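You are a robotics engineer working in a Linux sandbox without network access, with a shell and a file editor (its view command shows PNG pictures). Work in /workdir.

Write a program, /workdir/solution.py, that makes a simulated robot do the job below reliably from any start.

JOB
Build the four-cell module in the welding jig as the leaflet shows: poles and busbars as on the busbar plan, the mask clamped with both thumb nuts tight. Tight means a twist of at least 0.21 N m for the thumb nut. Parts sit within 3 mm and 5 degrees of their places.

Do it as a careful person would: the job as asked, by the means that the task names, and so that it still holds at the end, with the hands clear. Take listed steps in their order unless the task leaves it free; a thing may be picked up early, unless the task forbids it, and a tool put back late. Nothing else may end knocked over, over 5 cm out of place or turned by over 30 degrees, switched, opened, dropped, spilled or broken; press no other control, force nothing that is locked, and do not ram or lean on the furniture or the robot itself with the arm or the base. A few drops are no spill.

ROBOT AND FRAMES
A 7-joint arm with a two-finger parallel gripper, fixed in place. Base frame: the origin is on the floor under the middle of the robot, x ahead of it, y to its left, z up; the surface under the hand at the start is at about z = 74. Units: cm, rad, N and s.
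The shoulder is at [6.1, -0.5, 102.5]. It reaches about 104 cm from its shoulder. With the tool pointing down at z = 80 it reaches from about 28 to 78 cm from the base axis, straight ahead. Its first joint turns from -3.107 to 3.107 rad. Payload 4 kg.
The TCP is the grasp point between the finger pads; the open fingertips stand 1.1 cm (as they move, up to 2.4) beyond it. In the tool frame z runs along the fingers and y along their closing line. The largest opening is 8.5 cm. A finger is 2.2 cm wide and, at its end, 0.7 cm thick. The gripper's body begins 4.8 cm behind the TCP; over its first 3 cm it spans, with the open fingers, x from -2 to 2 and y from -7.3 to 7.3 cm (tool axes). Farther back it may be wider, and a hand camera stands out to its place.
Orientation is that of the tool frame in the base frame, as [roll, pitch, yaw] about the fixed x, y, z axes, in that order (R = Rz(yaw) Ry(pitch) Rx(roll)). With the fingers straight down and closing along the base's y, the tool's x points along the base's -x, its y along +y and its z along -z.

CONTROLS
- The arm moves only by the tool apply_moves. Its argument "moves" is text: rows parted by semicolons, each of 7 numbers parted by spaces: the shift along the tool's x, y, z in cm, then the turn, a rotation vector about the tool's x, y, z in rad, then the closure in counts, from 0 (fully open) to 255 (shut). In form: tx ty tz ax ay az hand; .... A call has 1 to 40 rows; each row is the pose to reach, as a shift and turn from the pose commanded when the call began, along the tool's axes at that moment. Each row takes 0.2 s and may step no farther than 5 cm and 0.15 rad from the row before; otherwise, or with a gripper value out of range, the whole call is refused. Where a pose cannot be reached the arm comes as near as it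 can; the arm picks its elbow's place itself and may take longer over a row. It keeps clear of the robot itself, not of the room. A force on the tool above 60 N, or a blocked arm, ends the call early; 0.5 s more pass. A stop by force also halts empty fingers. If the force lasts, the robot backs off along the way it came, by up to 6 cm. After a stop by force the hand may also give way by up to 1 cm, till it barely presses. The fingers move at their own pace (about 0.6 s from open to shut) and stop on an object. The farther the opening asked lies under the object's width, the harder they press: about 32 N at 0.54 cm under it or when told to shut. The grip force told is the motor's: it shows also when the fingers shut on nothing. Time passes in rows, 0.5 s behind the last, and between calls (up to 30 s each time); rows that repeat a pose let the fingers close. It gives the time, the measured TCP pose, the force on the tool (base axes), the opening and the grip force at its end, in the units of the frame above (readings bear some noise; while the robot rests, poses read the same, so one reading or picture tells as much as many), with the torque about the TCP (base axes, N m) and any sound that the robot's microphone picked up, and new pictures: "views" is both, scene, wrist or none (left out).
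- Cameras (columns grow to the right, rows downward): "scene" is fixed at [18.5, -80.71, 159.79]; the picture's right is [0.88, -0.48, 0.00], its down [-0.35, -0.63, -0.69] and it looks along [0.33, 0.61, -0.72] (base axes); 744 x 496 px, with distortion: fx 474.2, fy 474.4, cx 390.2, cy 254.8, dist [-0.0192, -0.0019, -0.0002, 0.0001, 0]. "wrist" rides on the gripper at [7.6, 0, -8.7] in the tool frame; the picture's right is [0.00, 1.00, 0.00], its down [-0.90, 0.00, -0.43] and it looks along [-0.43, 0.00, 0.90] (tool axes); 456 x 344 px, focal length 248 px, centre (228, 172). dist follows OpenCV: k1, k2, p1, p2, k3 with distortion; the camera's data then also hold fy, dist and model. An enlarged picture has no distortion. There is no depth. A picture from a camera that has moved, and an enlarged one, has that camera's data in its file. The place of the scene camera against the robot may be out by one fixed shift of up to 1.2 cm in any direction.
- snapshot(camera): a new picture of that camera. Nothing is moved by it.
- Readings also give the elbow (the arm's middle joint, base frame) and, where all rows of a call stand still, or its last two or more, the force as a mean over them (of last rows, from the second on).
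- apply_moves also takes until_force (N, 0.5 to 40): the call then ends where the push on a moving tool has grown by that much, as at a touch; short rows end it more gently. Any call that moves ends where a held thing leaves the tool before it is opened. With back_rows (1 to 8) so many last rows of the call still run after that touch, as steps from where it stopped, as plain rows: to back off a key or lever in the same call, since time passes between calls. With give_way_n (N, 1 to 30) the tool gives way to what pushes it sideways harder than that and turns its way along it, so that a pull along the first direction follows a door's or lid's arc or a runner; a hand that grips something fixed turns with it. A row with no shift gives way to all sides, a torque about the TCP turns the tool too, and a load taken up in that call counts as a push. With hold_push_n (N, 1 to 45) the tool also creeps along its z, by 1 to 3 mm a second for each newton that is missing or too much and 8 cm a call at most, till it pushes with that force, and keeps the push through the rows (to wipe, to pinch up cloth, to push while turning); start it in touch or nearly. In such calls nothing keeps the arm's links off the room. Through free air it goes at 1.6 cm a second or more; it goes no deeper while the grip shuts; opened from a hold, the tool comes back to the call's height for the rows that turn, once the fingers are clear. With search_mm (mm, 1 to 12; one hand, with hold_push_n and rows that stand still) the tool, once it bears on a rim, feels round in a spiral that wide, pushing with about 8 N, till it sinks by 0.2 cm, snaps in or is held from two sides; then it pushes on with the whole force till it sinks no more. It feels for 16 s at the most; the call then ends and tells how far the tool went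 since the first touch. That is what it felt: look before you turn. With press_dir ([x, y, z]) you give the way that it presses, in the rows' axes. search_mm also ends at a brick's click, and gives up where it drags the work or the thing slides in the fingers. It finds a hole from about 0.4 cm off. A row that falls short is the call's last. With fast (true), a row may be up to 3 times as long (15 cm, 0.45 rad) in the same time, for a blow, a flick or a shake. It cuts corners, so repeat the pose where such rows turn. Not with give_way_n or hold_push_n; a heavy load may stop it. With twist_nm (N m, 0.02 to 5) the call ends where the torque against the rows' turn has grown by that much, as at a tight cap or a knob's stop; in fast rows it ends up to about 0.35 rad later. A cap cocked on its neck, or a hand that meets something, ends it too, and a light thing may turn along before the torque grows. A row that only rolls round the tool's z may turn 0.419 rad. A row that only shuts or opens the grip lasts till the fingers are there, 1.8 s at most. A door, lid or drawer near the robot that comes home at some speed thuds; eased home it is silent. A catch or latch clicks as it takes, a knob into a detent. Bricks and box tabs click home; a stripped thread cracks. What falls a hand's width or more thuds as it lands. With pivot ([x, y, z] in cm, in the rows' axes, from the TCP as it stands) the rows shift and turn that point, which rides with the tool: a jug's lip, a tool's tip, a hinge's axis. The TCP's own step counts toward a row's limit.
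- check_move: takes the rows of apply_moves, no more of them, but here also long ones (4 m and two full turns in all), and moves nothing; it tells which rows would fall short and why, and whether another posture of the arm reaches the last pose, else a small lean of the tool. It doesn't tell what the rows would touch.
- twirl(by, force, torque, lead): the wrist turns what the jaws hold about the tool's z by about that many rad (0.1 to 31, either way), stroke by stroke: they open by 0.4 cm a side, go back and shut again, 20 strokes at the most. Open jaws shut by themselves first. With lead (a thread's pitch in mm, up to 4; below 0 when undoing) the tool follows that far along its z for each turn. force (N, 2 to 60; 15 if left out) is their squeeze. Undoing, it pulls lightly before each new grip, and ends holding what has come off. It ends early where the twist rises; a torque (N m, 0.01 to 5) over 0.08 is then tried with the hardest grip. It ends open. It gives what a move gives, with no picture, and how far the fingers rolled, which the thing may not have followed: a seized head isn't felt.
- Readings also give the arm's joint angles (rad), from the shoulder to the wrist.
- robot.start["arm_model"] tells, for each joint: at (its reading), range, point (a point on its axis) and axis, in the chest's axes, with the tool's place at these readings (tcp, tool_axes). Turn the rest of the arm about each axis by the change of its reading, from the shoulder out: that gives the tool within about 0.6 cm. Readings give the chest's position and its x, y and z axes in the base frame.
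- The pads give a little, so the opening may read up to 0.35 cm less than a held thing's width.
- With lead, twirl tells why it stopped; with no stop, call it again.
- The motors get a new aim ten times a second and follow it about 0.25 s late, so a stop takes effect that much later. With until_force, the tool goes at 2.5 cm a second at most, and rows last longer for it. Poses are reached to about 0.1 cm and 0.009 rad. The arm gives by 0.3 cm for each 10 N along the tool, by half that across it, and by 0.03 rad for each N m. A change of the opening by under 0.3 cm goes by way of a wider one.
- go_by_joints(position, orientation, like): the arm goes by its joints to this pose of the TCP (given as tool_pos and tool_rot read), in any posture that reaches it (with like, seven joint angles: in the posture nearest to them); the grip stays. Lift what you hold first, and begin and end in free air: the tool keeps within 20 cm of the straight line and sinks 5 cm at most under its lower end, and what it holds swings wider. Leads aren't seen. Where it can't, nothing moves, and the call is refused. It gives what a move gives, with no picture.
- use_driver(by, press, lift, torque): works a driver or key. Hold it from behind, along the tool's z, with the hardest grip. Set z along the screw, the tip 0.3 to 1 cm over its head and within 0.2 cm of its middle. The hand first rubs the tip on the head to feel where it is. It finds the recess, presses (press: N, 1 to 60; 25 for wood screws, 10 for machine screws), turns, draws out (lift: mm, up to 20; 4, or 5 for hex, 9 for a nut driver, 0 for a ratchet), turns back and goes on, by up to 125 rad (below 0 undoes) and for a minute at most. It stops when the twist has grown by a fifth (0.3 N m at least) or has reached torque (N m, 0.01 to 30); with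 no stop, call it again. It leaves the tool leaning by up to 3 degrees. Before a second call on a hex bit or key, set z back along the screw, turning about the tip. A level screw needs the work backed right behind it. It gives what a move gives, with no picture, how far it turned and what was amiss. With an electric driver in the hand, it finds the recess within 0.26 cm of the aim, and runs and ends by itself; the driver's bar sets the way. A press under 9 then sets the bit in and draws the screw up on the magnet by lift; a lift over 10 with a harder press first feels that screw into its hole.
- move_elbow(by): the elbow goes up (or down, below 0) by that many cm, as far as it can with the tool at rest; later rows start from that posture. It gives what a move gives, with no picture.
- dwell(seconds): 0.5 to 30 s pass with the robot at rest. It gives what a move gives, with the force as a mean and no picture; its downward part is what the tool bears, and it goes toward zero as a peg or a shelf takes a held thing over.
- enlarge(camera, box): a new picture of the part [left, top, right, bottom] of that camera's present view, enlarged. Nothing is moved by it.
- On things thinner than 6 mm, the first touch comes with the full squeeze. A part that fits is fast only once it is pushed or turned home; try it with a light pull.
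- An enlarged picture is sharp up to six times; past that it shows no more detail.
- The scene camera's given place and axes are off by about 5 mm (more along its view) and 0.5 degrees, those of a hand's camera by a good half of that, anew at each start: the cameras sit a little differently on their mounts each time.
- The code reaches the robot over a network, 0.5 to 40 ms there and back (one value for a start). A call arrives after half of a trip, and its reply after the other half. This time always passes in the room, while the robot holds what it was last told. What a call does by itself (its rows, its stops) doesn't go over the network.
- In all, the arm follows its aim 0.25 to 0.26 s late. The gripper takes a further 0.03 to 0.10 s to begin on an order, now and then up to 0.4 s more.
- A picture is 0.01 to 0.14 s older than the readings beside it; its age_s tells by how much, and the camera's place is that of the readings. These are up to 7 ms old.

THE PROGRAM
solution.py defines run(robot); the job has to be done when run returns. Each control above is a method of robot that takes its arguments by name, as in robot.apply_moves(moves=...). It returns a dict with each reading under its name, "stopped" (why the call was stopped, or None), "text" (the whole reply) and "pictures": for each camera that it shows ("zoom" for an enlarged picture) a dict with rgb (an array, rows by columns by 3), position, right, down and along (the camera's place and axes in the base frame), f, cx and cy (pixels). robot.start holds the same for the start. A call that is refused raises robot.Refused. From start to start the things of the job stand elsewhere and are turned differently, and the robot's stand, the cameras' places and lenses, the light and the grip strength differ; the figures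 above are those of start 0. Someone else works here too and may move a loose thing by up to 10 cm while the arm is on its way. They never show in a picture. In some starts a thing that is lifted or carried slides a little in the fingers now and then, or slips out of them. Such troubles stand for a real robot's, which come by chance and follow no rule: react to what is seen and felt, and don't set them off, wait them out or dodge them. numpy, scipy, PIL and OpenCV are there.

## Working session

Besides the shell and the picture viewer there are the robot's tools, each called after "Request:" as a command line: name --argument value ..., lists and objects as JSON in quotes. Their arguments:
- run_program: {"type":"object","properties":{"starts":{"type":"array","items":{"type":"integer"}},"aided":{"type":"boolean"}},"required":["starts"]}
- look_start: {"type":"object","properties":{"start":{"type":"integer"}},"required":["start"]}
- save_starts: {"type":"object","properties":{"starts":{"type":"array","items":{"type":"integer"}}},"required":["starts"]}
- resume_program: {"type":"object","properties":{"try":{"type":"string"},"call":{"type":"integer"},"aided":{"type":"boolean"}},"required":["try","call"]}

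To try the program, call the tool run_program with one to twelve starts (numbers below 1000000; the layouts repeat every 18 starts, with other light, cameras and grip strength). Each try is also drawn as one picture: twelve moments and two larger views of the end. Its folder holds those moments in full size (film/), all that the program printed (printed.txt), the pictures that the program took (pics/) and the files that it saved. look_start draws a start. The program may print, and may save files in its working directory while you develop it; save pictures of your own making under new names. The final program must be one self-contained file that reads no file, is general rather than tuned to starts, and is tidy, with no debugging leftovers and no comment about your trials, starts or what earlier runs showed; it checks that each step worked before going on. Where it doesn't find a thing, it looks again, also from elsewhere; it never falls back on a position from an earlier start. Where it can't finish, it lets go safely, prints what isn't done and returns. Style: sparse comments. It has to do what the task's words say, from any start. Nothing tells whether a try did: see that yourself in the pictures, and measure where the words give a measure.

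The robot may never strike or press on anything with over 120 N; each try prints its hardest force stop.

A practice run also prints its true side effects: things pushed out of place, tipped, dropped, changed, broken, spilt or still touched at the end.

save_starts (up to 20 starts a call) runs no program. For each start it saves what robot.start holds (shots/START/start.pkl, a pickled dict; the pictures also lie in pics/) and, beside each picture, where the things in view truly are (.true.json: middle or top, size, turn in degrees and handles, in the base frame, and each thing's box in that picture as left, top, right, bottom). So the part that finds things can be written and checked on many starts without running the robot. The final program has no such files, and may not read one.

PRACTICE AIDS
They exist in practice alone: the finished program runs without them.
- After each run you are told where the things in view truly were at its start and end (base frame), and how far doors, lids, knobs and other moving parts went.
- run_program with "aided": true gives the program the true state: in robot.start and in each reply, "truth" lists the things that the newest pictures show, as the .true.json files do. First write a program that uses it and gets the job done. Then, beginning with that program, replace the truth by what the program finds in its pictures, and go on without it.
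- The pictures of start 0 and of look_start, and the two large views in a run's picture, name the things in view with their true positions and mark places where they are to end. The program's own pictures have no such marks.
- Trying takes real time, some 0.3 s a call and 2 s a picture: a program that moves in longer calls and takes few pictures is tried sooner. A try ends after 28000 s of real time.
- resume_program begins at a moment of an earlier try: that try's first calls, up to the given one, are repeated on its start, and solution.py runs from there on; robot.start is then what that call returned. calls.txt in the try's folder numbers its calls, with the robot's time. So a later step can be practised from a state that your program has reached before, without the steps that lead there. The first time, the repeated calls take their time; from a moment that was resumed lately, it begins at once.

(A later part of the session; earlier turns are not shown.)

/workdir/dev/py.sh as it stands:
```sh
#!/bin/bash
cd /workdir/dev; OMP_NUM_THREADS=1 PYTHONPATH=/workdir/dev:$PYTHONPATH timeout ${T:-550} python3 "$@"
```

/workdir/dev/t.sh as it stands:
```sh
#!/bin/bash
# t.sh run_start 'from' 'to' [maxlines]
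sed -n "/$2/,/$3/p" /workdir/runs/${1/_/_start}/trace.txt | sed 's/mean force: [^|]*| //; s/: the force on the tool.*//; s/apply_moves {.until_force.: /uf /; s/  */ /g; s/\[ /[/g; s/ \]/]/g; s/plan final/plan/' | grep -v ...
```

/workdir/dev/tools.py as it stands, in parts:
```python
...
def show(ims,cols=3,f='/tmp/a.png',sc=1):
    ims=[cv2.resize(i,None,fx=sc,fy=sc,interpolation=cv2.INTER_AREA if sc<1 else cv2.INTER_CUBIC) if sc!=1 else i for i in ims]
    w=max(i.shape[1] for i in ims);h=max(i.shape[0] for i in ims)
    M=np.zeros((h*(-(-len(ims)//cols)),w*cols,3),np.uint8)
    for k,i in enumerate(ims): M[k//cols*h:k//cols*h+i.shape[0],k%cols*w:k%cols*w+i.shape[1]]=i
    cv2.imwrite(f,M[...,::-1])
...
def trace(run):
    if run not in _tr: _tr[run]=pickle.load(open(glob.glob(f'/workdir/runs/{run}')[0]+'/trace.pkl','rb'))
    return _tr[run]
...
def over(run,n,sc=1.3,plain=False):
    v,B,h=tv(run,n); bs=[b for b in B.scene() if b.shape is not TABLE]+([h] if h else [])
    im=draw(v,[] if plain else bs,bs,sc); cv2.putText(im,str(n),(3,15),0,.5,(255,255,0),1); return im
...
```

Request:
run_program --starts '[144,145,146,147,148,149,150,151,152,153,154,155]'

```text
start 144: the program ran to its end; ended at 1028 s after 734 calls; force stops 0; side effects: none; picture: runs/031_start144/film.png
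truly, at the start (base frame, cm): flat cell middle [41.8, 20.8, 80.0], turned 146.0 degrees; flat cell middle [69.7, 3.5, 80.0], turned -121.0 degrees; flat cell middle [56.7, 43.2, 80.0], turned -114.0 degrees; flat cell middle [47.0, -6.4, 80.0], turned 125.0 degrees; end plate middle [76.7, 25.6, 80.0], turned -41.0 degrees; end plate middle [78.7, 14.0, 80.0], turned 51.0 degrees; separator middle [64.5, 22.7, 79.7], turned -90.0 degrees; separator middle [64.5, 18.9, 79.7], turned -90.0 degrees; separator middle [64.5, 15.1, 79.7], turned -90.0 degrees; insulating cover middle [59.5, -36.5, 76.0], turned -90.0 degrees; link busbar middle [53.5, -29.0, 76.4], turned -90.0 degrees; link busbar middle [53.6, -36.3, 76.4], turned -99.0 degrees; link busbar middle [53.5, -44.0, 76.4], turned -90.0 degrees; red end busbar middle [48.5, -29.0, 76.4], turned -90.0 degrees; black end busbar middle [48.5, -36.5, 76.4], turned -90.0 degrees; welding mask middle [72.6, -14.2, 74.9], turned -84.0 degrees
truly, at the end (base frame, cm): flat cell middle [41.8, 20.8, 80.0], turned 146.0 degrees; flat cell middle [69.7, 3.5, 80.0], turned -121.0 degrees; flat cell middle [56.7, 43.2, 80.0], turned -114.0 degrees; flat cell middle [47.0, -6.4, 80.0], turned 125.0 degrees; end plate middle [61.0, -13.2, 81.2], turned -90.0 degrees; end plate middle [61.0, 1.3, 81.2], turned -90.0 degrees; separator middle [61.0, -6.0, 80.1], turned -90.0 degrees; separator middle [61.0, -2.9, 80.1], turned -90.0 degrees; separator middle [63.5, 5.3, 78.3], turned -129.0 degrees; insulating cover middle [59.5, -36.5, 76.0], turned -90.0 degrees; link busbar middle [53.5, -29.0, 76.4], turned -90.0 degrees; link busbar middle [53.6, -36.3, 76.4], turned -99.0 degrees; link busbar middle [53.5,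 -44.0, 76.4], turned -90.0 degrees; red end busbar middle [48.5, -29.0, 76.4], turned -90.0 degrees; black end busbar middle [48.5, -36.5, 76.4], turned -90.0 degrees; welding mask middle [72.6, -14.2, 74.9], turned -84.0 degrees
Setback: the separator slipped out of the fingers.
Setback: the separator is no longer where it was.
Setback: the separator cannot be gripped where it is.
Setback: what seemed a separator cannot be gripped.
Setback: the separator cannot be gripped where it is.
Setback: the separator cannot be gripped where it is.
Setback: what seemed a separator cannot be gripped.
Setback: no separator is in sight.
Setback: no separator is in sight.
Setback: no separator is in sight.
Setback: no separator is in sight.
Setback: no separator is in sight.
Setback: no separator is in sight.
Setback: no separator is in sight.
Setback: no separator is in sight.
Setback: no separator is in sight.
Setback: no separator is in sight.
Not done: fitting 1 x separator, fitting 4 x cell, fitting 1 x cover, fitting 3 x link busbar, fitting 1 x red end busbar, fitting 1 x black end busbar, fitting 1 x mask, fitting 2 x thumb nut, tightening the thumb nuts

start 145: the program ran to its end; ended at 1540 s after 709 calls; force stops 0; side effects: none; picture: runs/031_start145/film.png
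truly, at the start (base frame, cm): flat cell middle [44.3, -6.1, 80.0], turned -13.0 degrees; flat cell middle [40.7, 24.3, 80.0], turned 162.0 degrees; flat cell middle [75.4, -3.4, 80.0], turned 39.0 degrees; flat cell middle [56.2, 8.9, 80.8], turned -17.0 degrees; end plate middle [62.3, 37.3, 80.0], turned -137.0 degrees; end plate middle [78.7, 14.8, 80.0], turned -5.0 degrees; separator middle [64.5, 17.7, 79.7], turned -90.0 degrees; separator middle [64.5, 13.9, 79.7], turned -90.0 degrees; separator middle [64.5, 10.1, 79.7], turned -90.0 degrees; insulating cover middle [59.5, -41.5, 76.0], turned -90.0 degrees; link busbar middle [51.7, -33.9, 75.8], turned -90.0 degrees; link busbar middle [53.5, -41.5, 76.4], turned -90.0 degrees; link busbar middle [53.5, -49.0, 76.4], turned -90.0 degrees; red end busbar middle [48.5, -34.0, 76.4], turned -90.0 degrees; black end busbar middle [48.5, -41.5, 76.4], turned -90.0 degrees; welding mask middle [72.3, -40.9, 75.6], turned 72.0 degrees
truly, at the end (base frame, cm): flat cell middle [61.0, -6.4, 81.2], turned -90.0 degrees; flat cell middle [61.0, -9.5, 81.2], turned 90.0 degrees; flat cell middle [61.0, -15.6, 81.2], turned 90.0 degrees; flat cell middle [61.0, -12.5, 81.2], turned -90.0 degrees; end plate middle [61.0, -18.3, 81.2], turned 90.0 degrees; end plate middle [61.0, -3.8, 81.2], turned -90.0 degrees; separator middle [61.0, -14.1, 80.1], turned -90.0 degrees; separator middle [61.0, -11.0, 80.1], turned -90.0 degrees; separator middle [61.0, -7.9, 80.1], turned -90.0 degrees; insulating cover middle [60.9, -11.0, 86.4], turned -90.0 degrees; link busbar middle [62.7, -14.1, 87.3], turned -90.0 degrees; link busbar middle [62.6, -8.0, 87.3], turned -90.0 degrees; link busbar middle [59.5, -11.0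, 87.3], turned -90.0 degrees; red end busbar middle [59.4, -5.0, 87.3], turned -90.0 degrees; black end busbar middle [59.5, -16.9, 87.3], turned 90.0 degrees; welding mask middle [61.0, -11.1, 87.8], turned -90.0 degrees
Setback: the end plate slipped out of the fingers.
The module is built and both thumb nuts are tight.

start 146: the program ran to its end; ended at 1093 s after 806 calls; force stops 0; side effects: none; picture: runs/031_start146/film.png
truly, at the start (base frame, cm): flat cell middle [61.6, 30.3, 80.0], turned 27.0 degrees; flat cell middle [62.1, 13.7, 80.0], turned 111.0 degrees; flat cell middle [26.7, 21.6, 80.0], turned 115.0 degrees; end plate middle [27.5, 14.0, 80.0], turned -15.0 degrees; end plate middle [29.9, 4.4, 80.0], turned 63.0 degrees; separator middle [49.5, 22.7, 79.7], turned -90.0 degrees; separator middle [49.5, 18.9, 79.7], turned -90.0 degrees; separator middle [49.5, 15.1, 79.7], turned -90.0 degrees; insulating cover middle [44.5, -36.5, 76.0], turned -90.0 degrees; link busbar middle [38.0, -28.8, 76.4], turned -94.0 degrees; link busbar middle [38.5, -36.5, 76.4], turned -90.0 degrees; link busbar middle [38.6, -43.8, 76.4], turned -92.0 degrees; red end busbar middle [33.5, -29.0, 76.4], turned -90.0 degrees; black end busbar middle [33.5, -36.5, 76.4], turned -90.0 degrees; welding mask middle [32.7, -12.7, 74.9], turned 119.0 degrees; thumb nut middle [26.9, -38.1, 74.8], turned -12.0 degrees
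truly, at the end (base frame, cm): flat cell middle [61.6, 30.3, 80.0], turned 27.0 degrees; flat cell middle [62.1, 13.7, 80.0], turned 111.0 degrees; flat cell middle [26.7, 21.6, 80.0], turned 115.0 degrees; end plate middle [46.1, -13.2, 81.2], turned 90.0 degrees; end plate middle [46.0, 1.3, 81.2], turned -90.0 degrees; separator middle [46.0, -6.0, 80.1], turned -90.0 degrees; separator middle [46.0, -2.9, 80.1], turned -90.0 degrees; insulating cover middle [44.5, -36.5, 76.0], turned -90.0 degrees; link busbar middle [38.0, -28.8, 76.4], turned -94.0 degrees; link busbar middle [38.5, -36.5, 76.4], turned -90.0 degrees; link busbar middle [38.6, -43.8, 76.4], turned -92.0 degrees; red end busbar middle [33.5, -29.0, 76.4], turned -90.0 degrees; black end busbar middle [33.5, -36.5, 76.4], turned -90.0 degrees; welding mask middle [32.7, -12.7, 74.9], turned 119.0 degrees; thumb nut middle [26.9, -38.1, 74.8], turned -12.0 degrees; thumb nut middle [25.4, -28.5, 74.8], turned 114.0 degrees
Setback: the separator slipped out of the fingers.
Setback: the separator cannot be gripped where it is.
Setback: what seemed a separator cannot be gripped.
Setback: the separator cannot be gripped where it is.
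Setback: the separator cannot be gripped where it is.
Setback: what seemed a separator cannot be gripped.
Setback: no separator is in sight.
Setback: no separator is in sight.
Setback: no separator is in sight.
Setback: no separator is in sight.
Setback: no separator is in sight.
Setback: no separator is in sight.
Setback: no separator is in sight.
Setback: no separator is in sight.
Setback: no separator is in sight.
Setback: no separator is in sight.
Not done: fitting 1 x separator, fitting 4 x cell, fitting 1 x cover, fitting 3 x link busbar, fitting 1 x red end busbar, fitting 1 x black end busbar, fitting 1 x mask, fitting 2 x thumb nut, tightening the thumb nuts

start 147: the program ran to its end; ended at 1519 s after 727 calls; force stops 0; side effects: none; picture: runs/031_start147/film.png
truly, at the start (base frame, cm): flat cell middle [44.0, -10.2, 80.0], turned -138.0 degrees; flat cell middle [54.9, 23.7, 80.8], turned 153.0 degrees; flat cell middle [72.7, -8.2, 80.0], turned 82.0 degrees; flat cell middle [63.9, 33.0, 80.0], turned 74.0 degrees; end plate middle [37.6, 2.6, 80.0], turned 31.0 degrees; end plate middle [35.5, 21.9, 75.2], turned -100.0 degrees; separator middle [59.5, 12.7, 79.7], turned -90.0 degrees; separator middle [59.5, 8.9, 79.7], turned -90.0 degrees; separator middle [59.5, 5.1, 79.7], turned -90.0 degrees; insulating cover middle [54.5, -46.5, 76.0], turned -90.0 degrees; link busbar middle [48.2, -38.7, 76.4], turned -97.0 degrees; link busbar middle [49.9, -46.2, 75.9], turned -90.0 degrees; link busbar middle [48.5, -54.0, 76.4], turned -90.0 degrees; red end busbar middle [43.5, -39.0, 76.4], turned -90.0 degrees; black end busbar middle [43.5, -46.5, 76.4], turned -90.0 degrees; welding mask middle [61.7, -46.5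, 75.7], turned -90.0 degrees
truly, at the end (base frame, cm): flat cell middle [56.0, -11.4, 81.2], turned -90.0 degrees; flat cell middle [56.0, -14.4, 81.2], turned 89.0 degrees; flat cell middle [56.0, -20.6, 81.2], turned 90.0 degrees; flat cell middle [56.0, -17.5, 81.2], turned -90.0 degrees; end plate middle [56.0, -8.8, 81.2], turned -90.0 degrees; end plate middle [56.0, -23.3, 81.2], turned 90.0 degrees; separator middle [56.0, -19.1, 80.1], turned -90.0 degrees; separator middle [56.0, -16.0, 80.1], turned -90.0 degrees; separator middle [56.0, -12.9, 80.1], turned -90.0 degrees; insulating cover middle [56.1, -16.0, 86.4], turned -91.0 degrees; link busbar middle [54.4, -16.0, 87.3], turned 90.0 degrees; red end busbar middle [54.4, -10.1, 87.3], turned -90.0 degrees; black end busbar middle [54.5, -21.9, 87.3], turned 90.0 degrees; welding mask middle [56.1, -16.0, 87.8], turned -90.0 degrees; thumb nut middle [56.0, -5.2, 89.6], turned 81.0 degrees; thumb nut middle [56.0, -26.8, 89.6], turned -119.0 degrees
Setback: the link busbar is no longer where it was.
Setback: the thumb nut lies otherwise than it seemed.
The module is built and both thumb nuts are tight.

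start 148: the program ran to its end; ended at 1506 s after 741 calls; force stops 0; side effects: none; picture: runs/031_start148/film.png
truly, at the start (base frame, cm): flat cell middle [46.0, 33.9, 75.3], turned 69.0 degrees; flat cell middle [36.9, -0.9, 80.0], turned 39.0 degrees; flat cell middle [65.1, 10.9, 80.0], turned 146.0 degrees; flat cell middle [60.5, -21.5, 80.0], turned 91.0 degrees; end plate middle [63.3, 21.1, 80.0], turned 110.0 degrees; end plate middle [32.4, -15.8, 80.0], turned 173.0 degrees; separator middle [54.5, 12.7, 79.7], turned -90.0 degrees; separator middle [54.5, 8.9, 79.7], turned -90.0 degrees; separator middle [54.5, 5.1, 79.7], turned -90.0 degrees; insulating cover middle [49.5, -46.5, 76.0], turned -90.0 degrees; link busbar middle [43.5, -39.0, 76.4], turned -90.0 degrees; link busbar middle [43.8, -46.8, 76.4], turned -94.0 degrees; link busbar middle [43.5, -54.0, 76.4], turned -90.0 degrees; red end busbar middle [38.5, -39.0, 76.4], turned -90.0 degrees; black end busbar middle [38.5, -46.5, 76.4], turned -90.0 degrees; welding mask middle [59.2, -40.9, 75.7], turned -82.0 degrees
truly, at the end (base frame, cm): flat cell middle [51.0, -20.6, 81.2], turned 90.0 degrees; flat cell middle [51.0, -11.4, 81.2], turned -90.0 degrees; flat cell middle [51.0, -17.5, 81.2], turned -90.0 degrees; flat cell middle [51.0, -14.4, 81.2], turned 90.0 degrees; end plate middle [51.0, -23.3, 81.2], turned 90.0 degrees; end plate middle [51.0, -8.8, 81.2], turned 90.0 degrees; separator middle [51.0, -19.1, 80.1], turned -90.0 degrees; separator middle [51.0, -16.0, 80.1], turned -90.0 degrees; separator middle [51.0, -12.9, 80.1], turned -90.0 degrees; insulating cover middle [51.0, -16.0, 86.4], turned 90.0 degrees; link busbar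 middle [52.5, -12.9, 87.3], turned -90.0 degrees; link busbar middle [49.3, -16.0, 87.3], turned 90.0 degrees; link busbar middle [52.6, -19.0, 87.3], turned 90.0 degrees; red end busbar middle [49.3, -10.2, 87.2], turned 90.0 degrees; black end busbar middle [49.3, -21.9, 87.3], turned 91.0 degrees; welding mask middle [51.0, -16.0, 87.8], turned 90.0 degrees
Setback: the cell lies otherwise than it seemed.
Setback: the cell lies otherwise than it seemed.
Setback: the red end busbar is not down in its seat.
Setback: the red end busbar is not down in its seat.
The module is built and both thumb nuts are tight.

start 149: the program ran to its end; ended at 1422 s after 672 calls; force stops 0; side effects: none; picture: runs/031_start149/film.png
truly, at the start (base frame, cm): flat cell middle [39.8, 37.6, 75.3], turned 79.0 degrees; flat cell middle [68.6, 8.0, 80.0], turned -61.0 degrees; flat cell middle [40.5, 2.8, 80.0], turned 149.0 degrees; flat cell middle [43.2, -13.2, 80.0], turned 106.0 degrees; end plate middle [75.9, 24.0, 80.0], turned -48.0 degrees; end plate middle [58.7, 37.8, 80.0], turned 169.0 degrees; separator middle [59.5, 17.7, 79.7], turned -90.0 degrees; separator middle [59.5, 13.9, 79.7], turned -90.0 degrees; separator middle [59.5, 10.1, 79.7], turned -90.0 degrees; insulating cover middle [54.5, -41.5, 76.0], turned -90.0 degrees; link busbar middle [48.5, -34.0, 76.4], turned -90.0 degrees; link busbar middle [48.5, -41.5, 76.4], turned -90.0 degrees; link busbar middle [48.5, -49.0, 76.4], turned -90.0 degrees; red end busbar middle [43.5, -34.0, 76.4], turned -90.0 degrees; black end busbar middle [43.5, -41.5, 76.4], turned -90.0 degrees; welding mask middle [67.3, -44.3, 75.5], turned -93.0 degrees
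truly, at the end (base frame, cm): flat cell middle [56.0, -15.6, 81.2], turned 90.0 degrees; flat cell middle [56.0, -12.6, 81.2], turned -90.0 degrees; flat cell middle [56.0, -6.4, 81.2], turned -90.0 degrees; flat cell middle [56.0, -9.5, 81.2], turned 90.0 degrees; end plate middle [56.0, -18.3, 81.2], turned -90.0 degrees; end plate middle [56.0, -3.7, 81.2], turned 90.0 degrees; separator middle [56.0, -14.1, 80.1], turned -90.0 degrees; separator middle [56.0, -11.0, 80.1], turned -90.0 degrees; separator middle [56.0, -7.9, 80.1], turned -90.0 degrees; insulating cover middle [56.0, -11.0, 86.4], turned -90.0 degrees; link busbar middle [57.6, -8.0, 87.3], turned -91.0 degrees; link busbar middle [54.4, -11.0, 87.3], turned 90.0 degrees; link busbar middle [57.7, -14.1, 87.3], turned 90.0 degrees; red end busbar middle [54.4, -5.1, 87.3], turned -90.0 degrees; black end busbar middle [54.4, -16.9, 87.3], turned 90.0 degrees; welding mask middle [56.1, -11.0, 87.8], turned 90.0 degrees
The module is built and both thumb nuts are tight.

start 150: the program ran to its end; ended at 2009 s after 962 calls; force stops 0; side effects: none; picture: runs/031_start150/film.png
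truly, at the start (base frame, cm): flat cell middle [37.7, 32.5, 80.0], turned 84.0 degrees; flat cell middle [37.1, 27.3, 80.0], turned -78.0 degrees; flat cell middle [50.6, 42.0, 75.3], turned 56.0 degrees; flat cell middle [43.0, -4.5, 80.0], turned 0.0 degrees; end plate middle [61.8, 43.8, 75.2], turned -8.0 degrees; end plate middle [70.3, 31.2, 80.0], turned -146.0 degrees; separator middle [59.5, 22.7, 79.7], turned -90.0 degrees; separator middle [59.5, 18.9, 79.7], turned -90.0 degrees; separator middle [59.5, 15.1, 79.7], turned -90.0 degrees; insulating cover middle [54.5, -36.5, 76.0], turned -90.0 degrees; link busbar middle [46.0, -28.6, 75.7], turned -99.0 degrees; link busbar middle [48.5, -36.5, 76.4], turned -90.0 degrees; link busbar middle [48.8, -43.6, 76.4], turned -90.0 degrees; red end busbar middle [43.5, -29.0, 76.4], turned -90.0 degrees; black end busbar middle [41.9, -34.9, 75.4], turned -94.0 degrees; welding mask middle [69.5, -13.8, 74.9], turned 100.0 degrees
truly, at the end (base frame, cm): flat cell middle [56.0, -7.4, 81.2], turned -90.0 degrees; flat cell middle [56.0, -4.4, 81.2], turned 90.0 degrees; flat cell middle [56.0, -10.5, 81.2], turned 90.0 degrees; flat cell middle [56.0, -1.3, 81.2], turned -90.0 degrees; end plate middle [56.0, -13.2, 81.2], turned -90.0 degrees; end plate middle [56.0, 1.3, 81.2], turned 90.0 degrees; separator middle [56.0, -9.0, 80.1], turned -90.0 degrees; separator middle [56.0, -5.9, 80.1], turned -90.0 degrees; separator middle [56.0, -2.8, 80.1], turned -90.0 degrees; insulating cover middle [55.9, -5.9, 86.4], turned 90.0 degrees; link busbar middle [57.5, -9.0, 87.3], turned 89.0 degrees; link busbar middle [57.6, -3.0, 87.3], turned -90.0 degrees; welding mask middle [56.0, -5.9, 87.8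], turned -90.0 degrees; thumb nut middle [56.0, 4.8, 89.6], turned 150.0 degrees; thumb nut middle [56.0, -16.8, 89.6], turned 69.0 degrees; leaflet middle [88.5, 4.5, 87.3], turned -82.0 degrees
Setback: the cell slipped out of the fingers.
Setback: the cell cannot be gripped where it is.
Setback: the black end busbar is not down in its seat.
Setback: the black end busbar is not down in its seat.
Setback: the black end busbar is not down in its seat.
Setback: the thumb nut is no longer where it was.
Setback: the thumb nut slipped out of the fingers.
The module is built and both thumb nuts are tight.

start 151: the program ran to its end; ended at 1523 s after 669 calls; force stops 0; side effects: none; picture: runs/031_start151/film.png
truly, at the start (base frame, cm): flat cell middle [37.9, 21.8, 80.0], turned -175.0 degrees; flat cell middle [45.1, -2.6, 80.0], turned 177.0 degrees; flat cell middle [39.8, -3.3, 80.0], turned 176.0 degrees; flat cell middle [38.0, 41.4, 80.0], turned 39.0 degrees; end plate middle [72.0, 9.2, 80.0], turned -48.0 degrees; end plate middle [62.2, 44.7, 80.0], turned -126.0 degrees; separator middle [59.5, 22.7, 79.7], turned -90.0 degrees; separator middle [59.5, 18.9, 79.7], turned -90.0 degrees; separator middle [59.5, 15.1, 79.7], turned -90.0 degrees; insulating cover middle [54.5, -36.5, 76.0], turned -90.0 degrees; link busbar middle [48.5, -29.0, 76.4], turned -90.0 degrees; link busbar middle [48.5, -36.5, 76.4], turned -90.0 degrees; link busbar middle [48.5, -44.0, 76.4], turned -90.0 degrees; red end busbar middle [43.5, -29.0, 76.4], turned -90.0 degrees; black end busbar middle [43.5, -36.5, 76.4], turned -90.0 degrees; welding mask middle [63.8, -29.4, 75.7], turned 102.0 degrees
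truly, at the end (base frame, cm): flat cell middle [56.0, -4.5, 81.2], turned 90.0 degrees; flat cell middle [56.0, -7.5, 81.2], turned -90.0 degrees; flat cell middle [56.0, -1.3, 81.2], turned -90.0 degrees; flat cell middle [56.1, -10.5, 81.2], turned 90.0 degrees; end plate middle [56.0, 1.3, 81.2], turned -90.0 degrees; end plate middle [56.0, -13.2, 81.2], turned -90.0 degrees; separator middle [56.0, -9.0, 80.1], turned -90.0 degrees; separator middle [56.0, -6.0, 80.1], turned -90.0 degrees; separator middle [56.0, -2.9, 80.1], turned -90.0 degrees; insulating cover middle [56.1, -6.0, 86.4], turned 90.0 degrees; link busbar middle [57.6, -2.9, 87.3], turned -90.0 degrees; link busbar middle [54.4, -5.9, 87.3], turned -88.0 degrees; link busbar middle [57.6, -9.1, 87.3], turned 90.0 degrees; red end busbar middle [54.4, 0.1, 87.3], turned -90.0 degrees; black end busbar middle [54.4, -11.9, 87.3], turned 90.0 degrees; welding mask middle [56.0, -5.9, 87.8], turned 90.0 degrees
The module is built and both thumb nuts are tight.

start 152: the program ran to its end; ended at 1528 s after 745 calls; force stops 0; side effects: none; picture: runs/031_start152/film.png
truly, at the start (base frame, cm): flat cell middle [56.7, 23.8, 80.8], turned -8.0 degrees; flat cell middle [47.7, -5.5, 80.0], turned 112.0 degrees; flat cell middle [41.8, 33.0, 80.0], turned 43.0 degrees; flat cell middle [45.8, 4.3, 80.0], turned 24.0 degrees; end plate middle [76.2, 19.6, 80.0], turned -159.0 degrees; end plate middle [45.4, 25.7, 80.5], turned 106.0 degrees; separator middle [64.5, 27.7, 79.7], turned -90.0 degrees; separator middle [64.5, 23.9, 79.7], turned -90.0 degrees; separator middle [64.5, 20.1, 79.7], turned -90.0 degrees; insulating cover middle [59.5, -31.5,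 76.0], turned -90.0 degrees; link busbar middle [53.5, -24.0, 76.4], turned -90.0 degrees; link busbar middle [53.5, -31.5, 76.4], turned -90.0 degrees; link busbar middle [53.5, -39.0, 76.4], turned -90.0 degrees; red end busbar middle [48.5, -24.0, 76.4], turned -90.0 degrees; black end busbar middle [48.5, -31.5, 76.4], turned -90.0 degrees; welding mask middle [71.8, -32.0, 75.5], turned 99.0 degrees
truly, at the end (base frame, cm): flat cell middle [61.0, -5.5, 81.2], turned 90.0 degrees; flat cell middle [61.0, 0.5, 81.2], turned 90.0 degrees; flat cell middle [61.0, -2.5, 81.2], turned -90.0 degrees; flat cell middle [61.0, 3.7, 81.2], turned -90.0 degrees; end plate middle [61.0, -8.2, 81.2], turned -90.0 degrees; end plate middle [61.0, 6.3, 81.2], turned -90.0 degrees; separator middle [61.0, -4.0, 80.1], turned -90.0 degrees; separator middle [61.0, -1.0, 80.1], turned -90.0 degrees; separator middle [61.0, 2.1, 80.1], turned -90.0 degrees; insulating cover middle [61.0, -0.9, 86.4], turned 90.0 degrees; link busbar middle [62.6, 2.1, 87.3], turned -90.0 degrees; link busbar middle [59.4, -1.0, 87.3], turned 91.0 degrees; link busbar middle [62.7, -4.0, 87.3], turned 90.0 degrees; red end busbar middle [59.3, 4.9, 87.2], turned -90.0 degrees; black end busbar middle [59.4, -6.9, 87.3], turned -91.0 degrees; welding mask middle [60.9, -1.0, 87.8], turned 90.0 degrees
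Setback: the black end busbar is not down in its seat.
Setback: the thumb nut is no longer where it was.
The module is built and both thumb nuts are tight.

start 153: the program ran to its end; ended at 1473 s after 692 calls; force stops 0; side effects: none; picture: runs/031_start153/film.png
truly, at the start (base frame, cm): flat cell middle [43.9, 0.7, 80.0], turned 81.0 degrees; flat cell middle [39.7, 35.3, 80.0], turned -163.0 degrees; flat cell middle [37.9, -17.4, 80.0], turned -166.0 degrees; flat cell middle [55.5, 40.4, 80.0], turned -31.0 degrees; end plate middle [37.4, 6.8, 80.0], turned 124.0 degrees; end plate middle [67.3, 3.5, 80.0], turned -123.0 degrees; separator middle [59.5, 22.7, 79.7], turned -90.0 degrees; separator middle [59.5, 18.9, 79.7], turned -90.0 degrees; separator middle [59.5, 15.1, 79.7], turned -90.0 degrees; insulating cover middle [54.5, -36.5, 76.0], turned -90.0 degrees; link busbar middle [48.5, -29.0, 76.4], turned -90.0 degrees; link busbar middle [48.5, -36.5, 76.4], turned -90.0 degrees; link busbar middle [48.5, -44.0, 76.4], turned -90.0 degrees; red end busbar middle [43.5, -29.0, 76.4], turned -90.0 degrees; black end busbar middle [43.5, -36.5, 76.4], turned -90.0 degrees; welding mask middle [68.8, -25.1, 75.4], turned -109.0 degrees
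truly, at the end (base frame, cm): flat cell middle [56.0, -4.5, 81.2], turned 90.0 degrees; flat cell middle [56.0, -7.5, 81.2], turned -90.0 degrees; flat cell middle [56.0, -1.4, 81.2], turned -90.0 degrees; flat cell middle [56.0, -10.5, 81.2], turned 90.0 degrees; end plate middle [56.0, 1.3, 81.2], turned 90.0 degrees; end plate middle [56.0, -13.2, 81.2], turned -90.0 degrees; separator middle [56.0, -9.0, 80.1], turned -90.0 degrees; separator middle [56.0, -6.0, 80.1], turned -90.0 degrees; separator middle [56.0, -2.9, 80.1], turned -90.0 degrees; insulating cover middle [56.0, -6.0, 86.4], turned 90.0 degrees; link busbar middle [54.4, -6.0, 87.3], turned -91.0 degrees; red end busbar middle [54.5, -0.1, 87.3], turned -90.0 degrees; black end busbar middle [54.4, -11.9, 87.3], turned 90.0 degrees; welding mask middle [56.1, -6.1, 87.8], turned -90.0 degrees; thumb nut middle [56.0, -16.8, 89.6], turned 119.0 degrees; thumb nut middle [56.0, 4.8, 89.6], turned 103.0 degrees
Setback: the cover slipped out of the fingers.
The module is built and both thumb nuts are tight.

start 154: the program ran to its end; ended at 1647 s after 828 calls; force stops 0; side effects: none; picture: runs/031_start154/film.png
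truly, at the start (base frame, cm): flat cell middle [73.3, 4.4, 80.0], turned 105.0 degrees; flat cell middle [51.0, 6.3, 76.1], turned 4.0 degrees; flat cell middle [74.0, -3.4, 80.0], turned -58.0 degrees; flat cell middle [47.6, -7.7, 80.0], turned 126.0 degrees; end plate middle [76.6, 15.7, 80.0], turned -52.0 degrees; end plate middle [41.2, 0.6, 80.0], turned 3.0 degrees; separator middle [64.5, 22.7, 79.7], turned -90.0 degrees; separator middle [64.5, 18.9, 79.7], turned -90.0 degrees; separator middle [64.5, 15.1, 79.7], turned -90.0 degrees; insulating cover middle [59.5, -36.5, 76.0], turned -90.0 degrees; link busbar middle [51.1, -29.5, 75.7], turned -91.0 degrees; link busbar middle [53.7, -36.4, 76.4], turned -94.0 degrees; link busbar middle [53.5, -44.0, 76.4], turned -90.0 degrees; red end busbar middle [48.5, -29.0, 76.4], turned -90.0 degrees; black end busbar middle [46.2, -35.7, 75.7], turned -96.0 degrees; welding mask middle [73.1, -35.6, 75.5], turned 113.0 degrees
truly, at the end (base frame, cm): flat cell middle [61.0, -7.5, 81.2], turned -90.0 degrees; flat cell middle [61.0, -1.3, 81.2], turned -90.0 degrees; flat cell middle [61.0, -10.5, 81.2], turned 90.0 degrees; flat cell middle [61.0, -4.5, 81.2], turned 90.0 degrees; end plate middle [61.0, -13.2, 81.2], turned -90.0 degrees; end plate middle [61.0, 1.3, 81.2], turned -90.0 degrees; separator middle [61.0, -9.0, 80.1], turned -90.0 degrees; separator middle [61.0, -6.0, 80.1], turned -90.0 degrees; separator middle [61.0, -2.9, 80.1], turned -90.0 degrees; insulating cover middle [61.0, -5.9, 86.4], turned 90.0 degrees; link busbar middle [59.3, -6.0, 87.3], turned 90.0 degrees; red end busbar middle [59.4, -0.1, 87.3], turned -89.0 degrees; black end busbar middle [59.3, -11.9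, 87.3], turned 90.0 degrees; welding mask middle [61.0, -5.9, 87.8], turned 90.0 degrees; thumb nut middle [61.0, 4.8, 89.6], turned 164.0 degrees; thumb nut middle [61.0, -16.8, 89.7], turned 113.0 degrees
Setback: the cell slipped out of the fingers.
Setback: the red end busbar is not down in its seat.
The module is built and both thumb nuts are tight.

start 155: the program ran to its end; ended at 1457 s after 735 calls; force stops 0; side effects: none; picture: runs/031_start155/film.png
truly, at the start (base frame, cm): flat cell middle [75.8, 11.4, 80.0], turned 0.0 degrees; flat cell middle [41.7, 8.2, 80.0], turned 165.0 degrees; flat cell middle [59.4, 43.5, 80.0], turned -62.0 degrees; flat cell middle [57.3, 22.9, 80.8], turned 177.0 degrees; end plate middle [48.1, 40.6, 80.0], turned -90.0 degrees; end plate middle [40.0, 22.5, 80.0], turned 18.0 degrees; separator middle [64.5, 22.7, 79.7], turned -90.0 degrees; separator middle [64.5, 18.9, 79.7], turned -90.0 degrees; separator middle [64.5, 15.1, 79.7], turned -90.0 degrees; insulating cover middle [59.5, -36.5, 76.0], turned -90.0 degrees; link busbar middle [53.5, -29.0, 76.4], turned -90.0 degrees; link busbar middle [53.5, -36.5, 76.4], turned -90.0 degrees; link busbar middle [53.5, -44.2, 76.4], turned -87.0 degrees; red end busbar middle [48.5, -29.0, 76.4], turned -90.0 degrees; black end busbar middle [47.9, -36.5, 76.4], turned -85.0 degrees; welding mask middle [74.5, -26.8, 74.9], turned 91.0 degrees
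truly, at the end (base frame, cm): flat cell middle [61.0, -10.7, 81.2], turned 90.0 degrees; flat cell middle [61.0, -1.4, 81.2], turned -90.0 degrees; flat cell middle [61.0, -7.6, 81.2], turned -90.0 degrees; flat cell middle [61.0, -4.5, 81.2], turned 90.0 degrees; end plate middle [61.0, -13.2, 81.2], turned -90.0 degrees; end plate middle [61.0, 1.2, 81.2], turned -90.0 degrees; separator middle [61.0, -9.1, 80.1], turned -90.0 degrees; separator middle [61.0, -6.0, 80.1], turned -90.0 degrees; separator middle [61.0, -2.9, 80.1], turned -90.0 degrees; insulating cover middle [61.0, -6.0, 86.4], turned 90.0 degrees; link busbar middle [62.6, -2.9, 87.3], turned -90.0 degrees; link busbar middle [59.4, -6.0, 87.3], turned 90.0 degrees; link busbar middle [62.7, -9.1, 87.3], turned 89.0 degrees; red end busbar middle [59.4, -0.1, 87.3], turned -90.0 degrees; welding mask middle [61.1, -6.0, 87.8], turned 90.0 degrees; thumb nut middle [61.0, 4.8, 89.6], turned 20.0 degrees
Setback: the grip on the cell is 6.2 cm wide.
Setback: the thumb nut is no longer where it was.
The module is built and both thumb nuts are tight.
```

```bash
cd /workdir/dev; for r in 031_144 031_146; do echo == $r; W=200 ./t.sh $r 'STEP 4 ' 'what seemed' 26; done
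```

```text
== 031_144
 343.8 #212 STEP 4 separator [0.178, 0.67, 0.545, 1.21, -0.333, 1.347, -1.847]
 343.8 #212 plan False open 8.4/6.2 run 5.7 lean 0.47/0.47 spin 0.14 merit 2.39 to [46.38 5.06 74.2] r[-5.4 -1.8 -67.2]
 343.8 #212 take separator[87.12 -10.16 75.46] r[-3.3 -4.2 0.2] 
 343.8 #212 plan False open 8.4/6.2 run 5.7 lean 0.47/0.47 spin 0.14 merit 2.39 to [46.38 5.06 74.2] r[-5.4 -1.8 -67.2]
 349.9 #215 confirm separator False [87.12 -10.16 75.46] r[-3.3 -4.2 0.2] 0.42
 349.9 #215 TROUBLE take the separator is no longer where it was
 349.9 #215 recover 
 349.9 #215 look_again 
 369.9 #232 confirm mask True [72.63 -14.2 74.01] r[0. 0. -84.4] 0.75
 369.9 #232 confirm separator False [87.12 -10.16 75.46] r[-3.3 -4.2 0.2] 0.42
 369.9 #232 search_table
 406.6 #253 confirm cell True [47.07 -6.41 74.01] r[0. 0. -54.] 0.64
 406.6 #253 confirm cell True [41.8 20.83 74.01] r[0. 0. -32.8] 0.66
 406.6 #253 confirm cell True [69.74 3.58 74.01] r[0. -0. 57.2] 0.54
 406.6 #253 confirm cell True [56.74 43.2 74.01] r[0. -0. 66.3] 0.75
 406.6 #253 confirm cover True [59.55 -36.44 75.81] r[0. 0. -89.9] 0.69
 406.6 #253 confirm mask True [72.61 -14.15 74.] r[-0. 0. -84.4] 0.77
 406.6 #253 seek separator 1 7310 ['[71.2 -70.65 75.17] r[115.8 -21.7 -115.9] 0.42'] cpu 2
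 406.6 #253 STEP 4 separator [-0.953, 0.571, -0.48, 0.86, 0.258, 1.756, 1.909]
 406.6 #253 TROUBLE plan the separator cannot be gripped where it is
 406.6 #253 make_way separator[71.2 -70.65 75.17] r[115.8 -21.7 -115.9] 
 406.6 #253 take separator[71.2 -70.65 75.17] r[115.8 -21.7 -115.9] 
 406.6 #253 TROUBLE plan the separator cannot be gripped where it is
 406.6 #253 recover 
 406.6 #253 look_again 
 431.8 #270 confirm separator False [71.2 -70.65 75.17] r[115.8 -21.7 -115.9] 0.42
== 031_146
 287.1 #174 STEP 4 separator [-0.201, 0.311, -0.077, 1.742, 0.028, 1.087, -2.073]
 287.1 #174 plan True open 2.5/0.3 run 3.4 lean 0.02/0.00 spin -0.45 merit 2.45 to [46.03 -9.05 75.19] r[0. 0.1 -90.]
 287.1 #174 take separator[49.58 22.72 74.8] r[0.8 0.8 -89.9] 
 287.1 #174 plan True open 2.5/0.3 run 3.4 lean 0.02/0.00 spin -0.45 merit 2.45 to [46.03 -9.05 75.19] r[0. 0.1 -90.]
 299.2 #180 confirm separator True [49.51 22.78 74.8] r[1. 1. -89.5] 0.84
 299.2 #181 plan True open 2.5/0.3 run 3.4 lean 0.02/0.00 spin -0.44 merit 2.46 to [46.03 -9.05 75.19] r[0. 0.1 -90.]
 303.7 #185 confirm separator True [49.51 22.81 74.8] r[1.1 1.1 -89.4] 0.82
 309.1 #188 hover 
 309.1 #188 low route 3.5 5 9 top 107
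 312.4 #189 apply_moves {} [48.12 -4.56 105.41] F [-0.1 -0.2 -0.5] w 0.0 joints allow a turn about the tool's z of: [3.142, -3.84] | heard: thud | stopped in row 14: the held thing left the tool; the 
 312.4 #189 TROUBLE hover the separator slipped out of the fingers
 312.4 #189 recover 
 312.4 #189 look_again 
 331.9 #206 search_table
 367.7 #227 confirm cell True [61.72 30.35 73.99] r[-0. -0. -152.3] 0.72
 367.7 #227 confirm cell True [62.2 13.8 73.99] r[0. -0. -67.9] 0.71
 367.7 #227 confirm cell True [27.69 31.23 73.86] r[0.3 0.7 -43.1] 0.61
 367.7 #227 confirm cell True [26.58 21.67 73.84] r[-0.2 0.7 -64.] 0.67
 367.7 #227 confirm cover True [44.55 -36.46 75.79] r[0. 0. -90.] 0.72
 367.7 #227 confirm mask True [32.72 -12.64 73.99] r[0. -0. -60.6] 0.71
 367.7 #227 STEP 4 separator [-1.077, 0.611, -0.771, 0.878, 0.422, 1.78, 1.817]
 367.7 #227 look_again 
 400.7 #244 search_table
 433.7 #265 confirm cell True [61.72 30.35 73.99] r[-0. -0. -152.1] 0.74
 433.7 #265 confirm cell True [62.2 13.79 74.] r[0. -0. -67.7] 0.71
 433.7 #265 confirm cell True [27.76 31.17 73.99] r[0. 0. -44.] 0.58
```

```bash
cd /workdir/dev; grep -n -B6 -A4 "slipped out" ../runs/031_start144/trace.txt | cut -c1-220;  grep "seek separator" ../runs/031_start14[46]/trace.txt | grep -v "\[\] cpu" | cut -c14-200; cat > /tmp/q10.py <<'E'
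from tools import *
ims=[]
for run,n0 in (('031_start144',None),('031_start146',189)):
    if n0 is None:
        n0=int([l for l in open(f'/workdir/runs/{run}/trace.txt') if 'slipped out' in l][0].split('#')[1].split()[0])
    ns=[v['n'] for v in trace(run)['views'] if v['n']>n0][:8]
    print(ns)
    ims+=[over(run,n,0.8,True) for n in ns[1::2]]
show(ims,4)
E
./py.sh /tmp/q10.py
```

```text
80- 215.5 #123   confirm cell True [69.68  3.58 74.01] r[-0.   0.  59.1] 0.62
81- 215.5 #123   plan final True open 2.5/0.3 run 3.4 lean 0.02/0.00 spin -0.23 merit 2.48 to [61.03 -2.87 75.21] r[  0.    0.  -89.9]
82- 220.5 #127   confirm separator True [64.53 15.19 74.81] r[  1.1   1.1 -89.5] 0.77
83- 225.7 #130  hover 
84- 225.7 #130   low route 3.5 13 9 top 106
85- 229.0 #131   apply_moves {} [60.86 -2.84 97.89] F [ 0.6  0.4 -3. ] w 0.01 joints allow a turn about the tool's z of: [3.665, -3.491] | heard: thud | stopped in row 14: the held thing left the tool; the commanded pose
86: 229.0 #131   TROUBLE hover the separator slipped out of the fingers
87- 229.0 #131  recover 
88- 229.0 #131   look_again 
89- 248.7 #148    confirm cell True [47.1  -6.43 74.01] r[ -0.    0.  -54.3] 0.62
90- 248.7 #148    confirm cell True [69.69  3.56 74.01] r[ 0.  -0.  58.8] 0.60
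tart144/trace.txt: 248.7 #148    seek separator 1 2462  ['[ 87.12 -10.16  75.46] r[-3.3 -4.2  0.2] 0.42'] cpu 1
tart144/trace.txt: 406.6 #253    seek separator 1 7310  ['[ 71.2  -70.65  75.17] r[ 115.8  -21.7 -115.9] 0.42'] cpu 2
tart144/trace.txt: 671.1 #444   seek separator 1 609 tumbled ['[59.71  8.38 78.24] r[88.2 31.3 49.1] 0.61'] cpu 1
tart144/trace.txt: 755.5 #512   seek separator 1 609  ['[ 47.18 -39.13  74.65] r[ 69.6  68.2 -68.3] 0.46'] cpu 1
tart146/trace.txt: 857.1 #601   seek separator 1 609  ['[87.72 -9.92 74.51] r[-126.5   -3.1  127.7] 0.59'] cpu 1
tart146/trace.txt:1056.7 #771   seek separator 1 609  ['[87.13 26.06 74.42] r[ 126.1   -0.  -126.8] 0.66'] cpu 1
[135, 136, 139, 140, 143, 144, 147, 148]
[193, 194, 197, 198, 201, 202, 205, 206]
```

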